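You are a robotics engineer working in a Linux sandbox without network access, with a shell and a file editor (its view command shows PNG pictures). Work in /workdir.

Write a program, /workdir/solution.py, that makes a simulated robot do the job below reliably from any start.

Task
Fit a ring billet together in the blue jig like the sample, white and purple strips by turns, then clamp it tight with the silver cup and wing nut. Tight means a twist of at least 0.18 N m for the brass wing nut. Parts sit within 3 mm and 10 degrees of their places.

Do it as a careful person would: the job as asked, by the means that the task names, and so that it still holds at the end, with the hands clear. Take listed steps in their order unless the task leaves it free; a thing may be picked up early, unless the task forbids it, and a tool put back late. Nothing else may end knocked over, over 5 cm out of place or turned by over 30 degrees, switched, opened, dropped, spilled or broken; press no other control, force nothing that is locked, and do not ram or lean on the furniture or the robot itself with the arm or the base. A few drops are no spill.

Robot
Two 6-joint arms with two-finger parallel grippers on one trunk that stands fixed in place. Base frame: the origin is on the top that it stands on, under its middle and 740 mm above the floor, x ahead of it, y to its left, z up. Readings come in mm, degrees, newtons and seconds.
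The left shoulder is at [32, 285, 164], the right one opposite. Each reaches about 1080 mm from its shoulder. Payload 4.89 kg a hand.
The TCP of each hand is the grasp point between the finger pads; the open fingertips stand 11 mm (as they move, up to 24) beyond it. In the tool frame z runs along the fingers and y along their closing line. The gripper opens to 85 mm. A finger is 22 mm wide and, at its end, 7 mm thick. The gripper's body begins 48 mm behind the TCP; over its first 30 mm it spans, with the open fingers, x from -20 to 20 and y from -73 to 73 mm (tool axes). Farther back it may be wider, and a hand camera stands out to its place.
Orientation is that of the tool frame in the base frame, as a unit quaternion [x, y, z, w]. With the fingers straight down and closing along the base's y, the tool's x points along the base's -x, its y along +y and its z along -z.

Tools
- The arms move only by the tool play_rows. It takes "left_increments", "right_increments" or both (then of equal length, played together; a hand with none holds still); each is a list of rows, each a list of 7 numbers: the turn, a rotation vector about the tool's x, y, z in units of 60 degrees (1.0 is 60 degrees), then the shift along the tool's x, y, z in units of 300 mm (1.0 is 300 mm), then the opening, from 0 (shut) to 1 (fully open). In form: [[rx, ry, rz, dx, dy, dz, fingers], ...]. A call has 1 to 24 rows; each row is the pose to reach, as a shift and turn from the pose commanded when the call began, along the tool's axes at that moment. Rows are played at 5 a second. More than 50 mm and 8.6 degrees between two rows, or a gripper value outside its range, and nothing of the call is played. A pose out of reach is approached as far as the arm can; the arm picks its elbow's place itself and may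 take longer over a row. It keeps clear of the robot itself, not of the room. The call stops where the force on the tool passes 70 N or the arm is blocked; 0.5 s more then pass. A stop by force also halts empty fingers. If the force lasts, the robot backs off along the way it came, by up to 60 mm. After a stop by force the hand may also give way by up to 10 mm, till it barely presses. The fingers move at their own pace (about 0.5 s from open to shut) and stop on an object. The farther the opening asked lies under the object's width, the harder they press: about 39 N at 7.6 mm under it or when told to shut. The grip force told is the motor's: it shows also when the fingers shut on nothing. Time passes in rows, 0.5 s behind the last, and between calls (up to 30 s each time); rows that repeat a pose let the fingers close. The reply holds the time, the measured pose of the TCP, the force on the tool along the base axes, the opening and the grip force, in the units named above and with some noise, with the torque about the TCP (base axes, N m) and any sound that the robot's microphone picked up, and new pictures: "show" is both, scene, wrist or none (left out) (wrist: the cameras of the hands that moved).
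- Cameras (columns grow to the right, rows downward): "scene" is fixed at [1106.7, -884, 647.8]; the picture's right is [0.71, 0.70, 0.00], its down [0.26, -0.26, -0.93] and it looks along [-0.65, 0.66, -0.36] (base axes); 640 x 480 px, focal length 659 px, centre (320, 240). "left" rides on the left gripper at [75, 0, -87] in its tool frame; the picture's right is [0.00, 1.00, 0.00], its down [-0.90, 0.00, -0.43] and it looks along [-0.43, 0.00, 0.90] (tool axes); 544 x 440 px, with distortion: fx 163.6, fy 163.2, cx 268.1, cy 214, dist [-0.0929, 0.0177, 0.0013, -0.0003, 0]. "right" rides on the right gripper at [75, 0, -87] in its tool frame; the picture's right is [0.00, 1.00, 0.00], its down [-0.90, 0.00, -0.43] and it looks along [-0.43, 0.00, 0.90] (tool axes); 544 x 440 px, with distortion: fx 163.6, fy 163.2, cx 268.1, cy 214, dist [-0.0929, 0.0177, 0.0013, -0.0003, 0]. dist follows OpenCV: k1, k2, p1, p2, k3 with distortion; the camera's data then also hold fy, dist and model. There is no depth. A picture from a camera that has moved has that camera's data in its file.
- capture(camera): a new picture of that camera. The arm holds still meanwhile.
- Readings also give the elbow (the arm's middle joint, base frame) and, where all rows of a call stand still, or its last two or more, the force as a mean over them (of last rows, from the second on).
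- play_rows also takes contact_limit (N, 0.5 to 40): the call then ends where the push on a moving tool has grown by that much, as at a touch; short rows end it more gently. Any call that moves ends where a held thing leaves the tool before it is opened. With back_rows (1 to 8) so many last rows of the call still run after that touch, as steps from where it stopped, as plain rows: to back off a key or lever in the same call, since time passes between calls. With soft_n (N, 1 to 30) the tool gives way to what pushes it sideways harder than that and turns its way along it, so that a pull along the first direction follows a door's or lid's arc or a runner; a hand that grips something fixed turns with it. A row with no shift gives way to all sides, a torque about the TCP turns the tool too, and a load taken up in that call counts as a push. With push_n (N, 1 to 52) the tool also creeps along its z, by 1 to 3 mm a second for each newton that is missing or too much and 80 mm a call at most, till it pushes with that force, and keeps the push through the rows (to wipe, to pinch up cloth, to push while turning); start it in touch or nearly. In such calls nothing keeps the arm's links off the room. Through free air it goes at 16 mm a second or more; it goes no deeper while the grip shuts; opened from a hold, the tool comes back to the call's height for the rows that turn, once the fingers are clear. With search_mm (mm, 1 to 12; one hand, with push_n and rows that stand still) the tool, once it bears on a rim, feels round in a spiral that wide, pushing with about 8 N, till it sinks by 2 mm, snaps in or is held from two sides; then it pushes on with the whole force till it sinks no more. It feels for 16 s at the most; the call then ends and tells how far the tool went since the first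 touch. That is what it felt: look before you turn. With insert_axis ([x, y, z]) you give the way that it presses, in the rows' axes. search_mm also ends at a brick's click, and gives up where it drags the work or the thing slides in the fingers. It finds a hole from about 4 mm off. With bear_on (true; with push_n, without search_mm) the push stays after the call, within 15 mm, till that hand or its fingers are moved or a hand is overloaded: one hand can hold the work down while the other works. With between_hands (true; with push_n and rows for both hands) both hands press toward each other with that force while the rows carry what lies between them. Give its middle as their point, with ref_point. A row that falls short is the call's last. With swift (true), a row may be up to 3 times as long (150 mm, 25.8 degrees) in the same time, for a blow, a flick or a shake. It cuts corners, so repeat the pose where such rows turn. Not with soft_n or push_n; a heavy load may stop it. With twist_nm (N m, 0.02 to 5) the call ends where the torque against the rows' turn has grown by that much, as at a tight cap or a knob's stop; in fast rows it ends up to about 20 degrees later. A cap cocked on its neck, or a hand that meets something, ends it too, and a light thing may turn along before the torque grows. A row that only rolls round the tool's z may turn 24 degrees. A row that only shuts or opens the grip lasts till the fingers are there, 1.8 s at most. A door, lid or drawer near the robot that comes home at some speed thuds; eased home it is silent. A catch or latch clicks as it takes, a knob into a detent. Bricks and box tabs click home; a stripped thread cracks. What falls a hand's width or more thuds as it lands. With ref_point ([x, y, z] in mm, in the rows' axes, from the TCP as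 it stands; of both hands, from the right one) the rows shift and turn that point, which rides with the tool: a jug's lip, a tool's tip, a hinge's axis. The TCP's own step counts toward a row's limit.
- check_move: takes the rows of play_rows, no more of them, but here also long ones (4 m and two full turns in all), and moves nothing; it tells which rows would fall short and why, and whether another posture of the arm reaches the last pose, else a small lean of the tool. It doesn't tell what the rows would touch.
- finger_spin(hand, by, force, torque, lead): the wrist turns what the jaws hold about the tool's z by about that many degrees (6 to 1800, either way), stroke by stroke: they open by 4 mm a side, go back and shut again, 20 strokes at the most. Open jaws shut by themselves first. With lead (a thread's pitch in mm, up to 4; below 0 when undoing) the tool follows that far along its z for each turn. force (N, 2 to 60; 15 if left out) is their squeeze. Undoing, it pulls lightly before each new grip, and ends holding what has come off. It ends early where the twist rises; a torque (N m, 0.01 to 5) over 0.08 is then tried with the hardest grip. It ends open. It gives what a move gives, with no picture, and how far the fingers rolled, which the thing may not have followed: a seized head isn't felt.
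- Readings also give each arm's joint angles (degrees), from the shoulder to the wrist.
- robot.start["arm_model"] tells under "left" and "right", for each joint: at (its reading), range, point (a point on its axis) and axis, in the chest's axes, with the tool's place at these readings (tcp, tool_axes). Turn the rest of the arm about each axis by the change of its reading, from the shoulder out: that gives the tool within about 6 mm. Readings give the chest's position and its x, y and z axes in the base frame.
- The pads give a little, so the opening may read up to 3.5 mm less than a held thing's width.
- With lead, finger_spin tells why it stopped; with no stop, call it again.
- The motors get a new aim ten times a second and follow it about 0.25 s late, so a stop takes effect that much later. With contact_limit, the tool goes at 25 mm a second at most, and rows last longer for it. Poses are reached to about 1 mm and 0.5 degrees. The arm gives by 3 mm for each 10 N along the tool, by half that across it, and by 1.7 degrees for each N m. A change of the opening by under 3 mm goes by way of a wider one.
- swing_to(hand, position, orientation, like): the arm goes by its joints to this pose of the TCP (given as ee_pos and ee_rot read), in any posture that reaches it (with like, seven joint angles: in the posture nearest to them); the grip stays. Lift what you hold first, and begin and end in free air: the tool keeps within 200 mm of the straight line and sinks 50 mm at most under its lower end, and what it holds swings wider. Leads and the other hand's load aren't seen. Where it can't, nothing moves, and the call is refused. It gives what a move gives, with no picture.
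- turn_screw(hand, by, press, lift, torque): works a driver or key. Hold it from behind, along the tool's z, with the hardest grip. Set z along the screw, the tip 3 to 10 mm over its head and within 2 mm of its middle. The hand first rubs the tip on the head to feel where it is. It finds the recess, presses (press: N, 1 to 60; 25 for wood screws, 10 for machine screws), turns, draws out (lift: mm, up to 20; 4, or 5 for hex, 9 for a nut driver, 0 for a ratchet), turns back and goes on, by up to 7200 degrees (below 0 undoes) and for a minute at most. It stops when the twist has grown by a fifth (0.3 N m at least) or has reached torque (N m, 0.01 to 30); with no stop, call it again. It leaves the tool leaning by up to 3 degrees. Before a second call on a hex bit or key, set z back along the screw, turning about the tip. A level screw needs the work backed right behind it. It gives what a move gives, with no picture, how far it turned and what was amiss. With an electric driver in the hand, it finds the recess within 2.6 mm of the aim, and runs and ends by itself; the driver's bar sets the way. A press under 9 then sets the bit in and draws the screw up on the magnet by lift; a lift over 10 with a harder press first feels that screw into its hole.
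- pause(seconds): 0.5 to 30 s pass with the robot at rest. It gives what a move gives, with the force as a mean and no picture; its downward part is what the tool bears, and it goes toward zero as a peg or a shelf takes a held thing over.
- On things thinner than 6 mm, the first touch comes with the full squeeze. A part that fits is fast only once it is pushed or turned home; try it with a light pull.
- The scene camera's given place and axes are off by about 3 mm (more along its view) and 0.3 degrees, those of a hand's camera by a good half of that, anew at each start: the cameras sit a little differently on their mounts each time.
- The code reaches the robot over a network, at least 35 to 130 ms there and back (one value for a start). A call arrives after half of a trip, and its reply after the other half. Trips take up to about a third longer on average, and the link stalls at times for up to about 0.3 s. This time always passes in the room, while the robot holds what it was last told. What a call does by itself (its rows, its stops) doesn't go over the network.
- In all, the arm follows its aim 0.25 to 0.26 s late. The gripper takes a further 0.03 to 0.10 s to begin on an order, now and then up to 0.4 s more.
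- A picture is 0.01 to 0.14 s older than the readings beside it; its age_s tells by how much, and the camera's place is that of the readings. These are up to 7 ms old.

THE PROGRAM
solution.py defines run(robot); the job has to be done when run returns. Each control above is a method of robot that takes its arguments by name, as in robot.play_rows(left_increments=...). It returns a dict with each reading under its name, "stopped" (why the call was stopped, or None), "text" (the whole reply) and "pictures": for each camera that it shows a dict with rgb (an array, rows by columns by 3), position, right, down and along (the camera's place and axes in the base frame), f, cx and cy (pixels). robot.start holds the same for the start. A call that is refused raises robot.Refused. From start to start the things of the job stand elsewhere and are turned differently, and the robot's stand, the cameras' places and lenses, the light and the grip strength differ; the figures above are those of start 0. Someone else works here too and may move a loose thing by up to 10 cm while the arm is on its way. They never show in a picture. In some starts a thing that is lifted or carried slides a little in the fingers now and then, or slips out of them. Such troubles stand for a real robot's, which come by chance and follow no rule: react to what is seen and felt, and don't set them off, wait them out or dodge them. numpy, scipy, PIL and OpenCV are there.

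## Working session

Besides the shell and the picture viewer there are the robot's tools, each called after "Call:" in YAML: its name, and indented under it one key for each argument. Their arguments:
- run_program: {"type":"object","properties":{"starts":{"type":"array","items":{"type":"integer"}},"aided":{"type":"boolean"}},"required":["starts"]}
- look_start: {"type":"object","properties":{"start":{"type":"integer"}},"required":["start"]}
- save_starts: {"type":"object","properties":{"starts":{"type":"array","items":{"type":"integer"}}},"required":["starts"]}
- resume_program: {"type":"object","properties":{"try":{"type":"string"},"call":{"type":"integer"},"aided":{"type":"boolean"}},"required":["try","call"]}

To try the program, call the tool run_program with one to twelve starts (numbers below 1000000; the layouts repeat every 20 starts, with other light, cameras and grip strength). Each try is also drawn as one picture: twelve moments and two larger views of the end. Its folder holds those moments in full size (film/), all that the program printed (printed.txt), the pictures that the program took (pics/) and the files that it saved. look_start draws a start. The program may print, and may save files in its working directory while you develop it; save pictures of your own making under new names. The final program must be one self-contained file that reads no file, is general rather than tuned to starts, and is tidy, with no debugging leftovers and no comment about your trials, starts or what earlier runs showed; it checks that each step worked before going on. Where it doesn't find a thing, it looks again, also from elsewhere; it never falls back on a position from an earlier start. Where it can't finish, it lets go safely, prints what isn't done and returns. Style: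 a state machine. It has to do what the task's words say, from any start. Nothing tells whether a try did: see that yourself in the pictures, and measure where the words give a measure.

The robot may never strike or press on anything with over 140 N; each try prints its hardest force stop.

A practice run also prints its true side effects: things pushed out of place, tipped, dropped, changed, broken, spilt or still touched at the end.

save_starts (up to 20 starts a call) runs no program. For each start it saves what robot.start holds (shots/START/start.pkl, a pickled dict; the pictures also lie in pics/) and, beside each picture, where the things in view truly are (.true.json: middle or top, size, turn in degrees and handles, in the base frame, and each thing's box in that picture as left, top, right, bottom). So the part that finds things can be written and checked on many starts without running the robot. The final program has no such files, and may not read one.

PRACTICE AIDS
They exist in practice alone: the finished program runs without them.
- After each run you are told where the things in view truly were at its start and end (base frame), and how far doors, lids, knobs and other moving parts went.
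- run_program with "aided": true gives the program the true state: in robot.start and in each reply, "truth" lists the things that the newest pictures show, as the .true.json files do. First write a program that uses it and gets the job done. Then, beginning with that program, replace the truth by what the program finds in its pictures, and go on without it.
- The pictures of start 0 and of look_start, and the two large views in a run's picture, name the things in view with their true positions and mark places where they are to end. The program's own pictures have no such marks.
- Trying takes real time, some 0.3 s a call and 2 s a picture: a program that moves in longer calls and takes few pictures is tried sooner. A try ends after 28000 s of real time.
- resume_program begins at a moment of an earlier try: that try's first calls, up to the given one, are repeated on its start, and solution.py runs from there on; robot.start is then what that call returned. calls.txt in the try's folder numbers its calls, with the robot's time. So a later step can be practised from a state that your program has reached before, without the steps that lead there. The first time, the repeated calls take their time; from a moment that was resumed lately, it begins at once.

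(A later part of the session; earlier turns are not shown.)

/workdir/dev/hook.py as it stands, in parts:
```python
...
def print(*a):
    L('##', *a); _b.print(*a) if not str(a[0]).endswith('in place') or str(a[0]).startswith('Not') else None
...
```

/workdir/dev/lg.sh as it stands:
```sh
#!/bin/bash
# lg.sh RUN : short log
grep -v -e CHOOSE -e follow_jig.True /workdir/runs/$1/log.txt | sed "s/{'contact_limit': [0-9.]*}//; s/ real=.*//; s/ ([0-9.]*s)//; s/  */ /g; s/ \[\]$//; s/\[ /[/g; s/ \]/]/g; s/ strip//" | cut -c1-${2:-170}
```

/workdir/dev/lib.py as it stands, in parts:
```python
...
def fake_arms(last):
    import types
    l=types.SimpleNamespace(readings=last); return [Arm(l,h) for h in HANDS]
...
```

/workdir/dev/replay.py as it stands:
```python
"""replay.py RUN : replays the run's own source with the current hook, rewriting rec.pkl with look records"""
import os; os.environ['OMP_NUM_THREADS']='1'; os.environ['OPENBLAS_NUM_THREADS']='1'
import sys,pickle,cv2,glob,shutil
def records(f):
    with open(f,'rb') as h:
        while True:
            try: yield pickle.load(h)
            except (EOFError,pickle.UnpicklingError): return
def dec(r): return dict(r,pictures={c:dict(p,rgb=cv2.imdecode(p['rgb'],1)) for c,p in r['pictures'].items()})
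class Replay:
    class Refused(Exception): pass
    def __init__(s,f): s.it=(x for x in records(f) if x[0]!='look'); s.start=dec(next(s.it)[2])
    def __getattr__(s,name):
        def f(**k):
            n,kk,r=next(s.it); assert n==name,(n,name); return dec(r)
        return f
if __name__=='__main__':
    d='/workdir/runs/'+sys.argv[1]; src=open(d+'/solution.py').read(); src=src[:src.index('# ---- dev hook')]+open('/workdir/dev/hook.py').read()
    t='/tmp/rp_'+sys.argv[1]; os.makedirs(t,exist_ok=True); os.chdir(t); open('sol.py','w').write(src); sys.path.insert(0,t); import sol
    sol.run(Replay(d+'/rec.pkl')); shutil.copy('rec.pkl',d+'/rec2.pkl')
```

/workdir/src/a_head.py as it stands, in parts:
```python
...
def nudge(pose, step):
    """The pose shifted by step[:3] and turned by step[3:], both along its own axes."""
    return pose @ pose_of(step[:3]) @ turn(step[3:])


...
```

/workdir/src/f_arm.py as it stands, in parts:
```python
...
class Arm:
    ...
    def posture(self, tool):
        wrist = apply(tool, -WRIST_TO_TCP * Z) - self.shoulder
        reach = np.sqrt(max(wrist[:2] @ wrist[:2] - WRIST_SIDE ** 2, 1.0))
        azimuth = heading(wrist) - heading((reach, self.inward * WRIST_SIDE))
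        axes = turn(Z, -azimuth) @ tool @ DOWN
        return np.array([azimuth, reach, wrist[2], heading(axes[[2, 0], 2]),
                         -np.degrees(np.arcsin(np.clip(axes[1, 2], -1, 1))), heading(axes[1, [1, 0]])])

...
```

```bash
cd /workdir; dev/lg.sh 012_start41 | sed -n '/FIND wing/,$p' | sed "s/{'push_n': 4, 'twist_nm': 0.2}//" | grep -v ^SCREW | head -50; echo; dev/lg.sh 012_start47 250 | sed -n '/FIND wing/,$p' | head -50; tail -3 runs/012_start45/log.txt
```

```text
FIND wing nut c247 t=351
 locate wing nut 0.37 [351.6 273.9 19.] tilt 0.0 yaw 139.4 | err [-0.4 -0.1 -0.] tilt 0 yaw -41.0
PICK wing nut c252 t=358
 grasp left jig=True w=16/32 at [-0. 0. 26.8] pitch 0 posture [-2.5 297.8 113.8 -0. -0. -38.1]
 locate_near 0.36 d=0.6 [352. 274.3 19.] tilt 0.0 yaw 139.3 | err [0. 0.3 -0.] tilt 0 yaw -41.0
AIM wing nut c260 t=372
 locate_held 0.28 d=[-0.1 -0. -0.1] [0. 0. 0.] [282.3 60.5 149.1] tilt 0.2 yaw -75.1 | err [0.3 -0.5 0.1] tilt 1 yaw 105.0
INSERT wing nut c263 t=378
START_NUT wing nut c271 t=387
 c272 l [282.1, 59.1, 140.1] F [2.7, -1.3, 1.8] Tz 0.03 w 16.3 {'push_n': 4, 'twist_nm': 0.25}
CHECK wing nut c274 t=394
 find_in_jig 0.37 h=104.7 [281.8 60.1 123.7] tilt 0.0 yaw 101.9 | err [-0.2 0.1 0.7] tilt 0 yaw -78.0
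 c288 l [282.0, 60.0, 140.9] F [0.0, -0.4, 2.6] Tz 0.0 w 16.7 
 c296 l [281.9, 59.5, 141.1] F [0.4, -3.7, 5.6] Tz 0.02 w 16.3 
 c304 l [281.8, 59.8, 139.4] F [0.6, 0.8, 1.2] Tz 0.01 w 16.5 
 c309 l [281.7, 60.3, 139.3] F [0.8, 1.0, 3.5] Tz 0.02 w 16.6 
 c314 l [281.8, 60.0, 138.4] F [-1.1, 0.2, 3.6] Tz 0.0 w 16.3 
 c322 l [281.7, 60.2, 137.9] F [0.0, 1.3, 7.0] Tz 0.02 w 16.3 
 c327 l [281.9, 60.0, 136.5] F [0.4, 0.5, 3.1] Tz 0.02 w 16.4 
 c335 l [282.0, 59.3, 136.3] F [0.3, -3.4, 4.4] Tz 0.05 w 16.6 
 c340 l [281.6, 60.2, 136.4] F [1.5, -0.3, 6.2] Tz 0.02 w 16.5 
 c348 l [281.9, 59.9, 135.8] F [-2.3, -2.8, 3.7] Tz 0.02 w 16.2 
 c353 l [281.8, 59.8, 134.8] F [-1.9, -3.1, 3.6] Tz 0.09 w 16.3 
 c361 l [281.0, 59.8, 134.6] F [0.7, 0.7, 0.7] Tz -0.03 w 16.3  STOP ['stopped in row 3 (left hand): the torque grew by the amount asked; th
TIGHTEN wing nut c361 t=516
 c363 l [281.0, 59.9, 134.6] F [0.7, 1.1, -0.1] Tz 0.3 w 16.9 {}
INSPECT wing nut c365 t=521
 find_in_jig 0.39 h=96.8 [281.1 60.4 115.8] tilt 0.0 yaw 76.3 | err [-0.9 0.4 -0.2] tilt 0 yaw 76.0
WITHDRAW wing nut c370 t=526
## Done: billet clamped with 0.30 N m

FIND wing nut c261 t=376
 locate wing nut 0.37 [383.6 240.7 19.] tilt 0.0 yaw 70.7 | err [-0.4 -0.3 0.] tilt 0 yaw 71.0
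PICK wing nut c268 t=385
 grasp left jig=True w=16/32 at [0. 0. 26.8] pitch 0 posture [-7.9 345.2 113.8 -0. -0. 78.6]
 locate_near 0.32 d=0.7 [384.3 240.6 19.] tilt 0.0 yaw 71.4 | err [0.3 -0.4 0.] tilt 0 yaw 71.0
AIM wing nut c276 t=399
 c277 l [378.3, 140.4, 168.8] F [-0.2, -0.6, 0.0] Tz 0.01 w 0.0 {} STOP ['heard: thud', 'stopped in row 7 (left hand): the held thing left the tool; the commanded pose is now the measured one']
## wing nut: a move failed (stopped in row 7 (left hand): the held thing left the tool; the commanded pose is now the measured one)
SURVEY wing nut c277 t=401
 read_rack
 locate wing nut 0.25 [338.3 261.6 7.9] tilt 135.5 yaw 144.4 | err [8.3 0.6 -1.1] tilt 90 yaw 49.0
 locate wing nut 0.12 [92.4 519.7 12.4] tilt 24.0 yaw -129.5 | err [-237.6 258.7 3.4] tilt 90 yaw 49.0
 locate wing nut 0.19 [42.6 -314.2 12.4] tilt 24.0 yaw -129.7 | err [-287.4 -575.2 3.4] tilt 90 yaw 49.0
FIND wing nut c287 t=413
 locate wing nut 0.30 [330.2 261. 8.] tilt 90.0 yaw 48.2 | err [0.2 -0. -1.] tilt 90 yaw 49.0
PICK wing nut c293 t=424
 grasp none
 grasp none
## wing nut: no room to grasp it
SURVEY wing nut c293 t=424
 read_rack
 locate wing nut 0.22 [339.9 260. 9.8] tilt 131.5 yaw 143.9 | err [9.9 -1. 0.8] tilt 90 yaw 49.0
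 locate wing nut 0.12 [41.3 -324.1 11.9] tilt 17.0 yaw -84.1 | err [-288.7 -585.1 2.9] tilt 90 yaw 49.0
 locate wing nut 0.23 [90.3 -309.9 12.4] tilt 24.0 yaw -127.7 | err [-239.7 -570.9 3.4] tilt 90 yaw 49.0
 locate wing nut 0.12 [91.8 529.6 12.4] tilt 24.0 yaw -129.3 | err [-238.2 268.6 3.4] tilt 90 yaw 49.0
 locate wing nut 0.11 [26.9 -263.9 12.4] tilt 24.0 yaw -110.0 | err [-303.1 -524.9 3.4] tilt 90 yaw 49.0
FIND wing nut c303 t=439
## wing nut: a move failed (the left arm fell short)
SURVEY wing nut c305 t=452
 read_rack
FIND wing nut c317 t=468
## wing nut: a move failed (the left arm fell short)
SURVEY wing nut c318 t=472
 read_rack
FIND wing nut c328 t=484
 locate wing nut 0.06 [89.5 -323.4 12.4] tilt 24.0 yaw 96.2 | err [-240.5 -584.4 3.4] tilt 90 yaw 49.0
 locate wing nut 0.09 [83.5 -336.5 12.4] tilt 24.0 yaw 137.8 | err [-246.5 -597.5 3.4] tilt 90 yaw 49.0
 locate wing nut 0.24 [346. 261.4 12.4] tilt 24.0 yaw -109.9 | err [16. 0.4 3.4] tilt 90 yaw 49.0
 locate wing nut 0.00 [48.4 19.5 8.] tilt 90.0 yaw -62.3 | err [-281.6 -241.5 -1.] tilt 90 yaw 49.0
 locate wing nut 0.20 [156.8 340.9 12.4] tilt 24.0 yaw -145.9 | err [-173.2 79.9 3.4] tilt 90 yaw 49.0
 locate wing nut 0.09 [233.2 -196.9 8.] tilt 90.0 yaw -80.1 | err [-96.8 -457.9 -1.] tilt 90 yaw 49.0
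 locate wing nut 0.18 [338.4 259. 7.5] tilt 128.0 yaw 154.5 | err [8.4 -2. -1.5] tilt 90 yaw 49.0
 locate wing nut 0.08 [64.4 523.4 8.] tilt 90.0 yaw 149.8 | err [-265.6 262.4 -1.] tilt 90 yaw 49.0
 locate wing nut 0.30 [330.1 261. 8.] tilt 90.0 yaw 49.7 | err [0.1 0. -1.] tilt 90 yaw 49.0
 locate wing nut 0.23 [89.8 -311.2 12.4] tilt 24.0 yaw -127.3 | err [-240.2 -572.2 3.4] tilt 90 yaw 49.0
## wing nut: not found
SURVEY wing nut c339 t=513
 read_rack
 locate wing nut 0.25 [340.3 254. 7.5] tilt 128.0 yaw -0.1 | err [10.3 -7. -1.5] tilt 90 yaw 49.0
 locate wing nut 0.12 [93.3 517. 12.4] tilt 24.0 yaw -129.4 | err [-236.7 256. 3.4] tilt 90 yaw 49.0
    find_in_jig 0.45 h=96.7 [332.   59.9 115.7] tilt 0.1 yaw 79.7 | err [ 0.  -0.1 -0.3] tilt 0 yaw -100.0 (1.2s)
WITHDRAW wing nut c414 t=631 real=656 cpu=82
## Done: billet clamped with 0.33 N m
```

View /workdir/runs/012_start47/film.png

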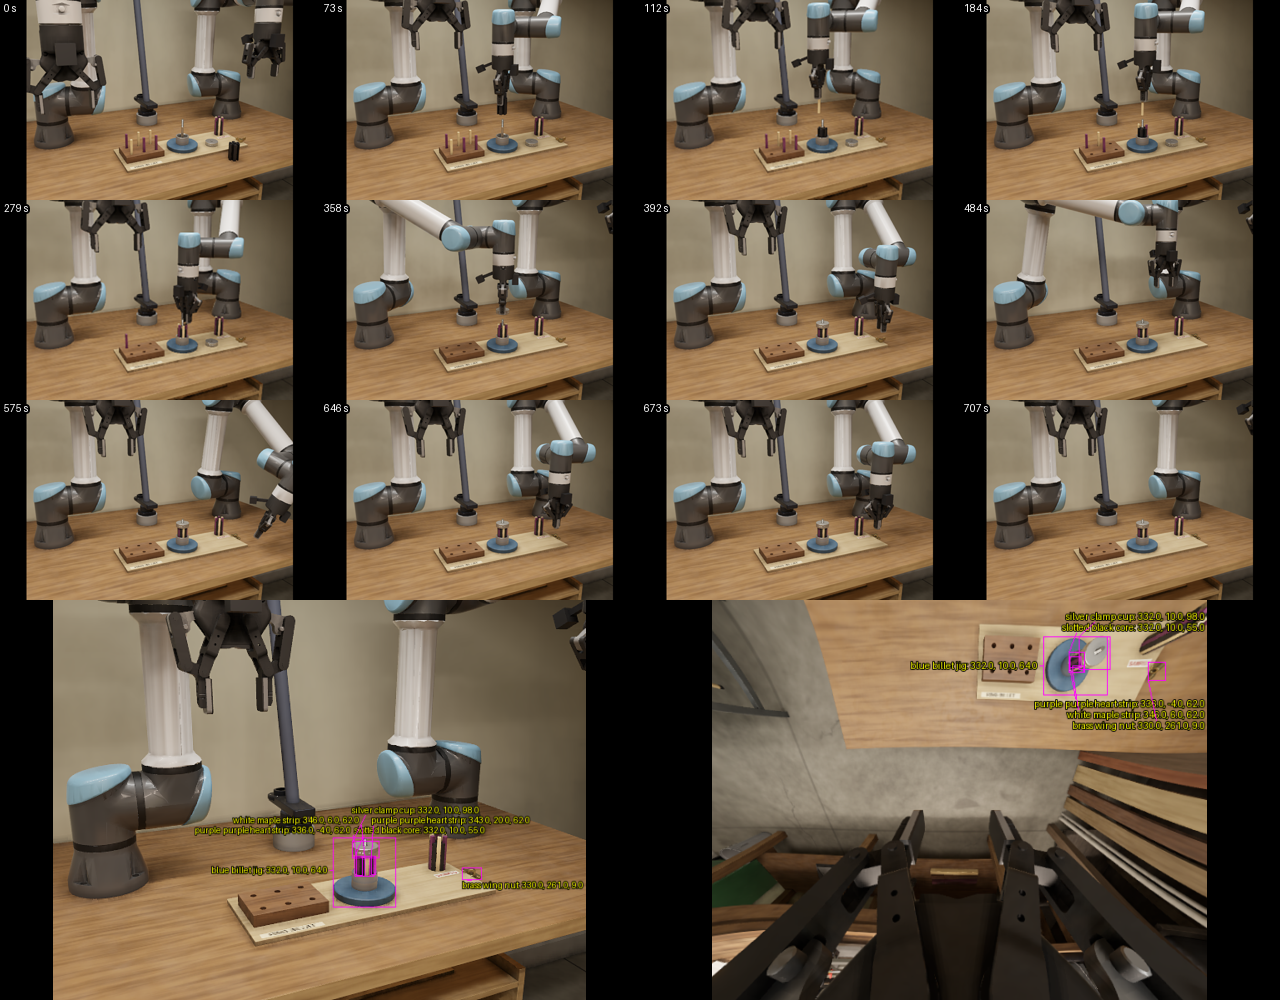

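```bash
cd /workdir/dev; cat > t12.py <<'E'
from lib import *
n=0
for name,k,r in records('/workdir/runs/012_start47/rec.pkl'):
    if name=='look': continue
    if n in (305,318):
        a=fake_arms(last)[0]; rows=np.array(k['left_increments']); 
        for i in (0,len(rows)//2,-1): print(n,a.posture(nudge(a.tool,np.r_[rows[i,3:6]*300,rows[i,:3]*60])))
        a=fake_arms(r)[0]; print(' got',a.posture(a.tool),r['left_joint angles'],[l for l in r['text'].split('\n') if not l.startswith(('left','right','chest','time'))])
    if name!='capture': last=r
    n+=1
E
python3 t12.py; ./lg.sh 012_start45 | grep -B9 -A14 "missed its"; ./lg.sh 012_start45 | grep -B3 -A6 "no longer"; for s in 41 42 45 47; do ./lg.sh 012_start$s | grep -E "find_in_jig|locate_held|locate_near" | awk '{printf "%s ",$2}'; echo; ./lg.sh 012_start$s | grep -A4 TIGHTEN | grep Tz| awk '{printf "%s ",$11}'; echo; done
```

```text
305 [ -3.61 507.9  466.32  -0.18  -1.49   6.26]
305 [-43.98 543.35 301.6   -5.81 -16.28  76.19]
305 [-63.9  560.84 119.7   -8.59 -23.57 110.7 ]
 got [-62.59 556.96 225.48  -8.62 -22.61 108.27] [62.5, 16.3, 0.0, 104.0, 128.8, 67.4, 108.2] []
318 [-36.17 533.04 304.39   1.28  -2.68  36.19]
318 [-55.49 661.26 240.35   9.85 -17.25  53.65]
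318 [-61.52 701.33 119.7   12.53 -21.81  59.1 ]
 got [-61.97 704.36 202.3   12.74 -21.65  59.05] [61.9, 33.7, 0.0, 75.5, 96.5, 68.3, 59.0] []
 follow_billet [331.9 59.9 55.] tilt 0.0 yaw -2.3 | err [-0.1 -0.1 0.] tilt 0 yaw -121.0
 find_in_jig 0.36 h=15.9 [324.7 48. 61.9] tilt 0.3 yaw -120.6 | err [-0.3 -0. -0.1] tilt 0 yaw 149.0
## purple: in place
PICK white c166 t=264
 grasp left jig=True w=8/24 at [-0. -5. 79.4] pitch 0 posture [-52.2 562.2 166.4 0. -0. -35.6]
AIM white c173 t=278
 locate_held 0.51 d=[0.3 -0. -0.] [-0. 0.2 -0.2] [338.2 47.7 176.1] tilt 0.1 yaw 27.7 | err [0.2 -0.3 0.1] tilt 0 yaw 117.0
INSERT white c178 t=283
 c184 l [341.1, 43.7, 164.0] F [0.1, 0.3, 0.3] Tz -0.01 w 7.7 STOP
## white: it missed its seat
REVIEW_JIG white c184 t=292
 follow_billet [331.8 60.1 55.] tilt 0.0 yaw -2.2 | err [-0.2 0.1 0.] tilt 0 yaw -121.0
AIM white c190 t=301
 locate_held 0.53 d=[0.3 0. -0.] [-0.1 0.1 -0.2] [338.1 48.5 177.4] tilt 0.2 yaw 28.1 | err [0.1 -0.5 0.4] tilt 0 yaw 117.0
INSERT white c196 t=311
CHECK white c209 t=329
 follow_billet [331.7 59.9 55.] tilt 0.0 yaw -3.0 | err [-0.3 -0.1 0.] tilt 0 yaw -122.0
 find_in_jig 0.47 h=16.2 [338.5 47.5 62.2] tilt 0.2 yaw -63.1 | err [-0.5 0.5 0.2] tilt 0 yaw 118.0
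## white: in place
PICK purple c214 t=334
 grasp left jig=True w=8/24 at [-5. 0. 79.4] pitch 0 posture [-54.9 597.4 166.4 -0. -0. 47.8]
AIM purple c221 t=347
 locate_held 0.43 d=[-0.2 -0.1 -0.] [0. -0.1 0.1] [326.6 73.2 177.] tilt 0.2 yaw -63.3 | err [0.6 0.2 1.] tilt 0 yaw 27.0
INSERT purple c226 t=355
PICK wing nut c279 t=425
 grasp left jig=True w=16/32 at [0. 0. 26.8] pitch 0 posture [-8.7 475.6 104.8 0. -0. -86.3]
 locate_near 0.00 d=0.0 [509.8 216.2 10.] tilt 0.0 yaw 85.0 | err [-3.2 -81.8 0.] tilt 0 yaw 78.0
## wing nut: it is no longer there
FIND wing nut c282 t=431
 locate wing nut 0.00 [518.7 211.2 7.5] tilt 128.0 yaw -111.5 | err [5.7 -86.8 -2.5] tilt 0 yaw 78.0
 locate wing nut 0.35 [512.7 298.5 10.] tilt 0.0 yaw 78.1 | err [-0.3 0.5 0.] tilt 0 yaw 78.0
 locate wing nut 0.11 [51.7 -293.2 12.4] tilt 24.0 yaw -140.3 | err [-461.3 -591.2 2.4] tilt 0 yaw 78.0
 locate wing nut 0.15 [31.5 273.6 12.4] tilt 24.0 yaw -99.9 | err [-481.5 -24.4 2.4] tilt 0 yaw 78.0
 locate wing nut 0.01 [464.7 175.3 8.] tilt 90.0 yaw 82.8 | err [-48.3 -122.7 -2.] tilt 0 yaw 78.0
0.47 0.45 0.36 0.45 0.34 0.41 0.37 0.41 0.52 0.50 0.28 0.55 0.54 0.44 0.26 0.50 0.49 0.50 0.36 0.28 0.37 0.39 
0.3 
0.44 0.37 0.34 0.46 0.30 0.41 0.38 0.37 0.49 0.41 0.27 0.42 0.49 0.34 0.30 0.56 0.47 0.53 0.35 0.21 0.39 0.37 
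0.12 0.15 0.09 0.09 
0.38 0.41 0.36 0.46 0.30 0.49 0.37 0.55 0.38 0.44 0.36 0.51 0.53 0.47 0.43 0.19 0.54 0.48 0.49 0.00 0.36 0.26 0.40 0.45 
0.13 0.1 0.1 0.25 
0.44 0.42 0.37 0.44 0.35 0.44 0.37 0.52 0.55 0.33 0.25 0.42 0.37 0.41 0.26 0.54 0.51 0.54 0.32 
```

```bash
cd /workdir/dev; for s in 42 45; do ./lg.sh 012_start$s 130| sed -n '/TIGHTEN/,$p' | sed "s/{'push_n': 4, 'twist_nm': 0.2}//" | head -24; done
```

```text
TIGHTEN wing nut c336 t=488
 c337 l [206.5, -47.4, 134.0] F [0.6, -0.7, -0.7] Tz 0.12 w 16.6 {}
 c338 l [206.5, -47.4, 134.0] F [0.7, 0.1, 0.1] Tz 0.15 w 16.6 {}
 c339 l [206.5, -47.3, 134.0] F [-0.7, 0.0, -0.2] Tz 0.09 w 16.6 {}
 c340 l [206.5, -47.3, 134.0] F [-0.8, -0.5, 1.1] Tz 0.09 w 16.6 {}
 c342 l [206.5, -47.3, 134.0] F [-0.1, -0.2, 0.4] Tz 0.19 w 16.3 {}
 c343 l [206.5, -47.3, 134.0] F [-0.2, -0.8, 0.3] Tz 0.24 w 16.3 {}
 c344 l [206.6, -47.3, 133.9] F [-0.2, -0.5, -0.3] Tz 0.25 w 16.3 {}
 c345 l [206.6, -47.3, 133.9] F [-1.1, -0.1, 0.2] Tz 0.36 w 16.3 {}
INSPECT wing nut c347 t=505
 find_in_jig 0.37 h=96.7 [206.9 -47.5 115.7] tilt 0.1 yaw 72.5 | err [-0.1 -0.5 -0.3] tilt 0 yaw -108.0
WITHDRAW wing nut c352 t=508
## Done: billet clamped with 0.36 N m
TIGHTEN wing nut c400 t=613
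 c402 l [331.9, 59.8, 134.4] F [-1.4, -0.3, 0.0] Tz 0.13 w 16.5 {}
 c403 l [331.9, 59.9, 134.4] F [-0.9, -0.4, -0.9] Tz 0.1 w 16.5 {}
 c404 l [332.0, 59.9, 134.4] F [-0.3, 0.2, 0.2] Tz 0.1 w 16.5 {}
 c406 l [331.9, 59.9, 134.4] F [0.8, -0.2, 0.5] Tz 0.25 w 16.4 {}
 c407 l [332.0, 59.9, 134.3] F [0.1, -0.9, -0.2] Tz 0.33 w 16.4 {}
INSPECT wing nut c409 t=627
 find_in_jig 0.45 h=96.7 [332. 59.9 115.7] tilt 0.1 yaw 79.7 | err [0. -0.1 -0.3] tilt 0 yaw -100.0
WITHDRAW wing nut c414 t=631
## Done: billet clamped with 0.33 N m
```

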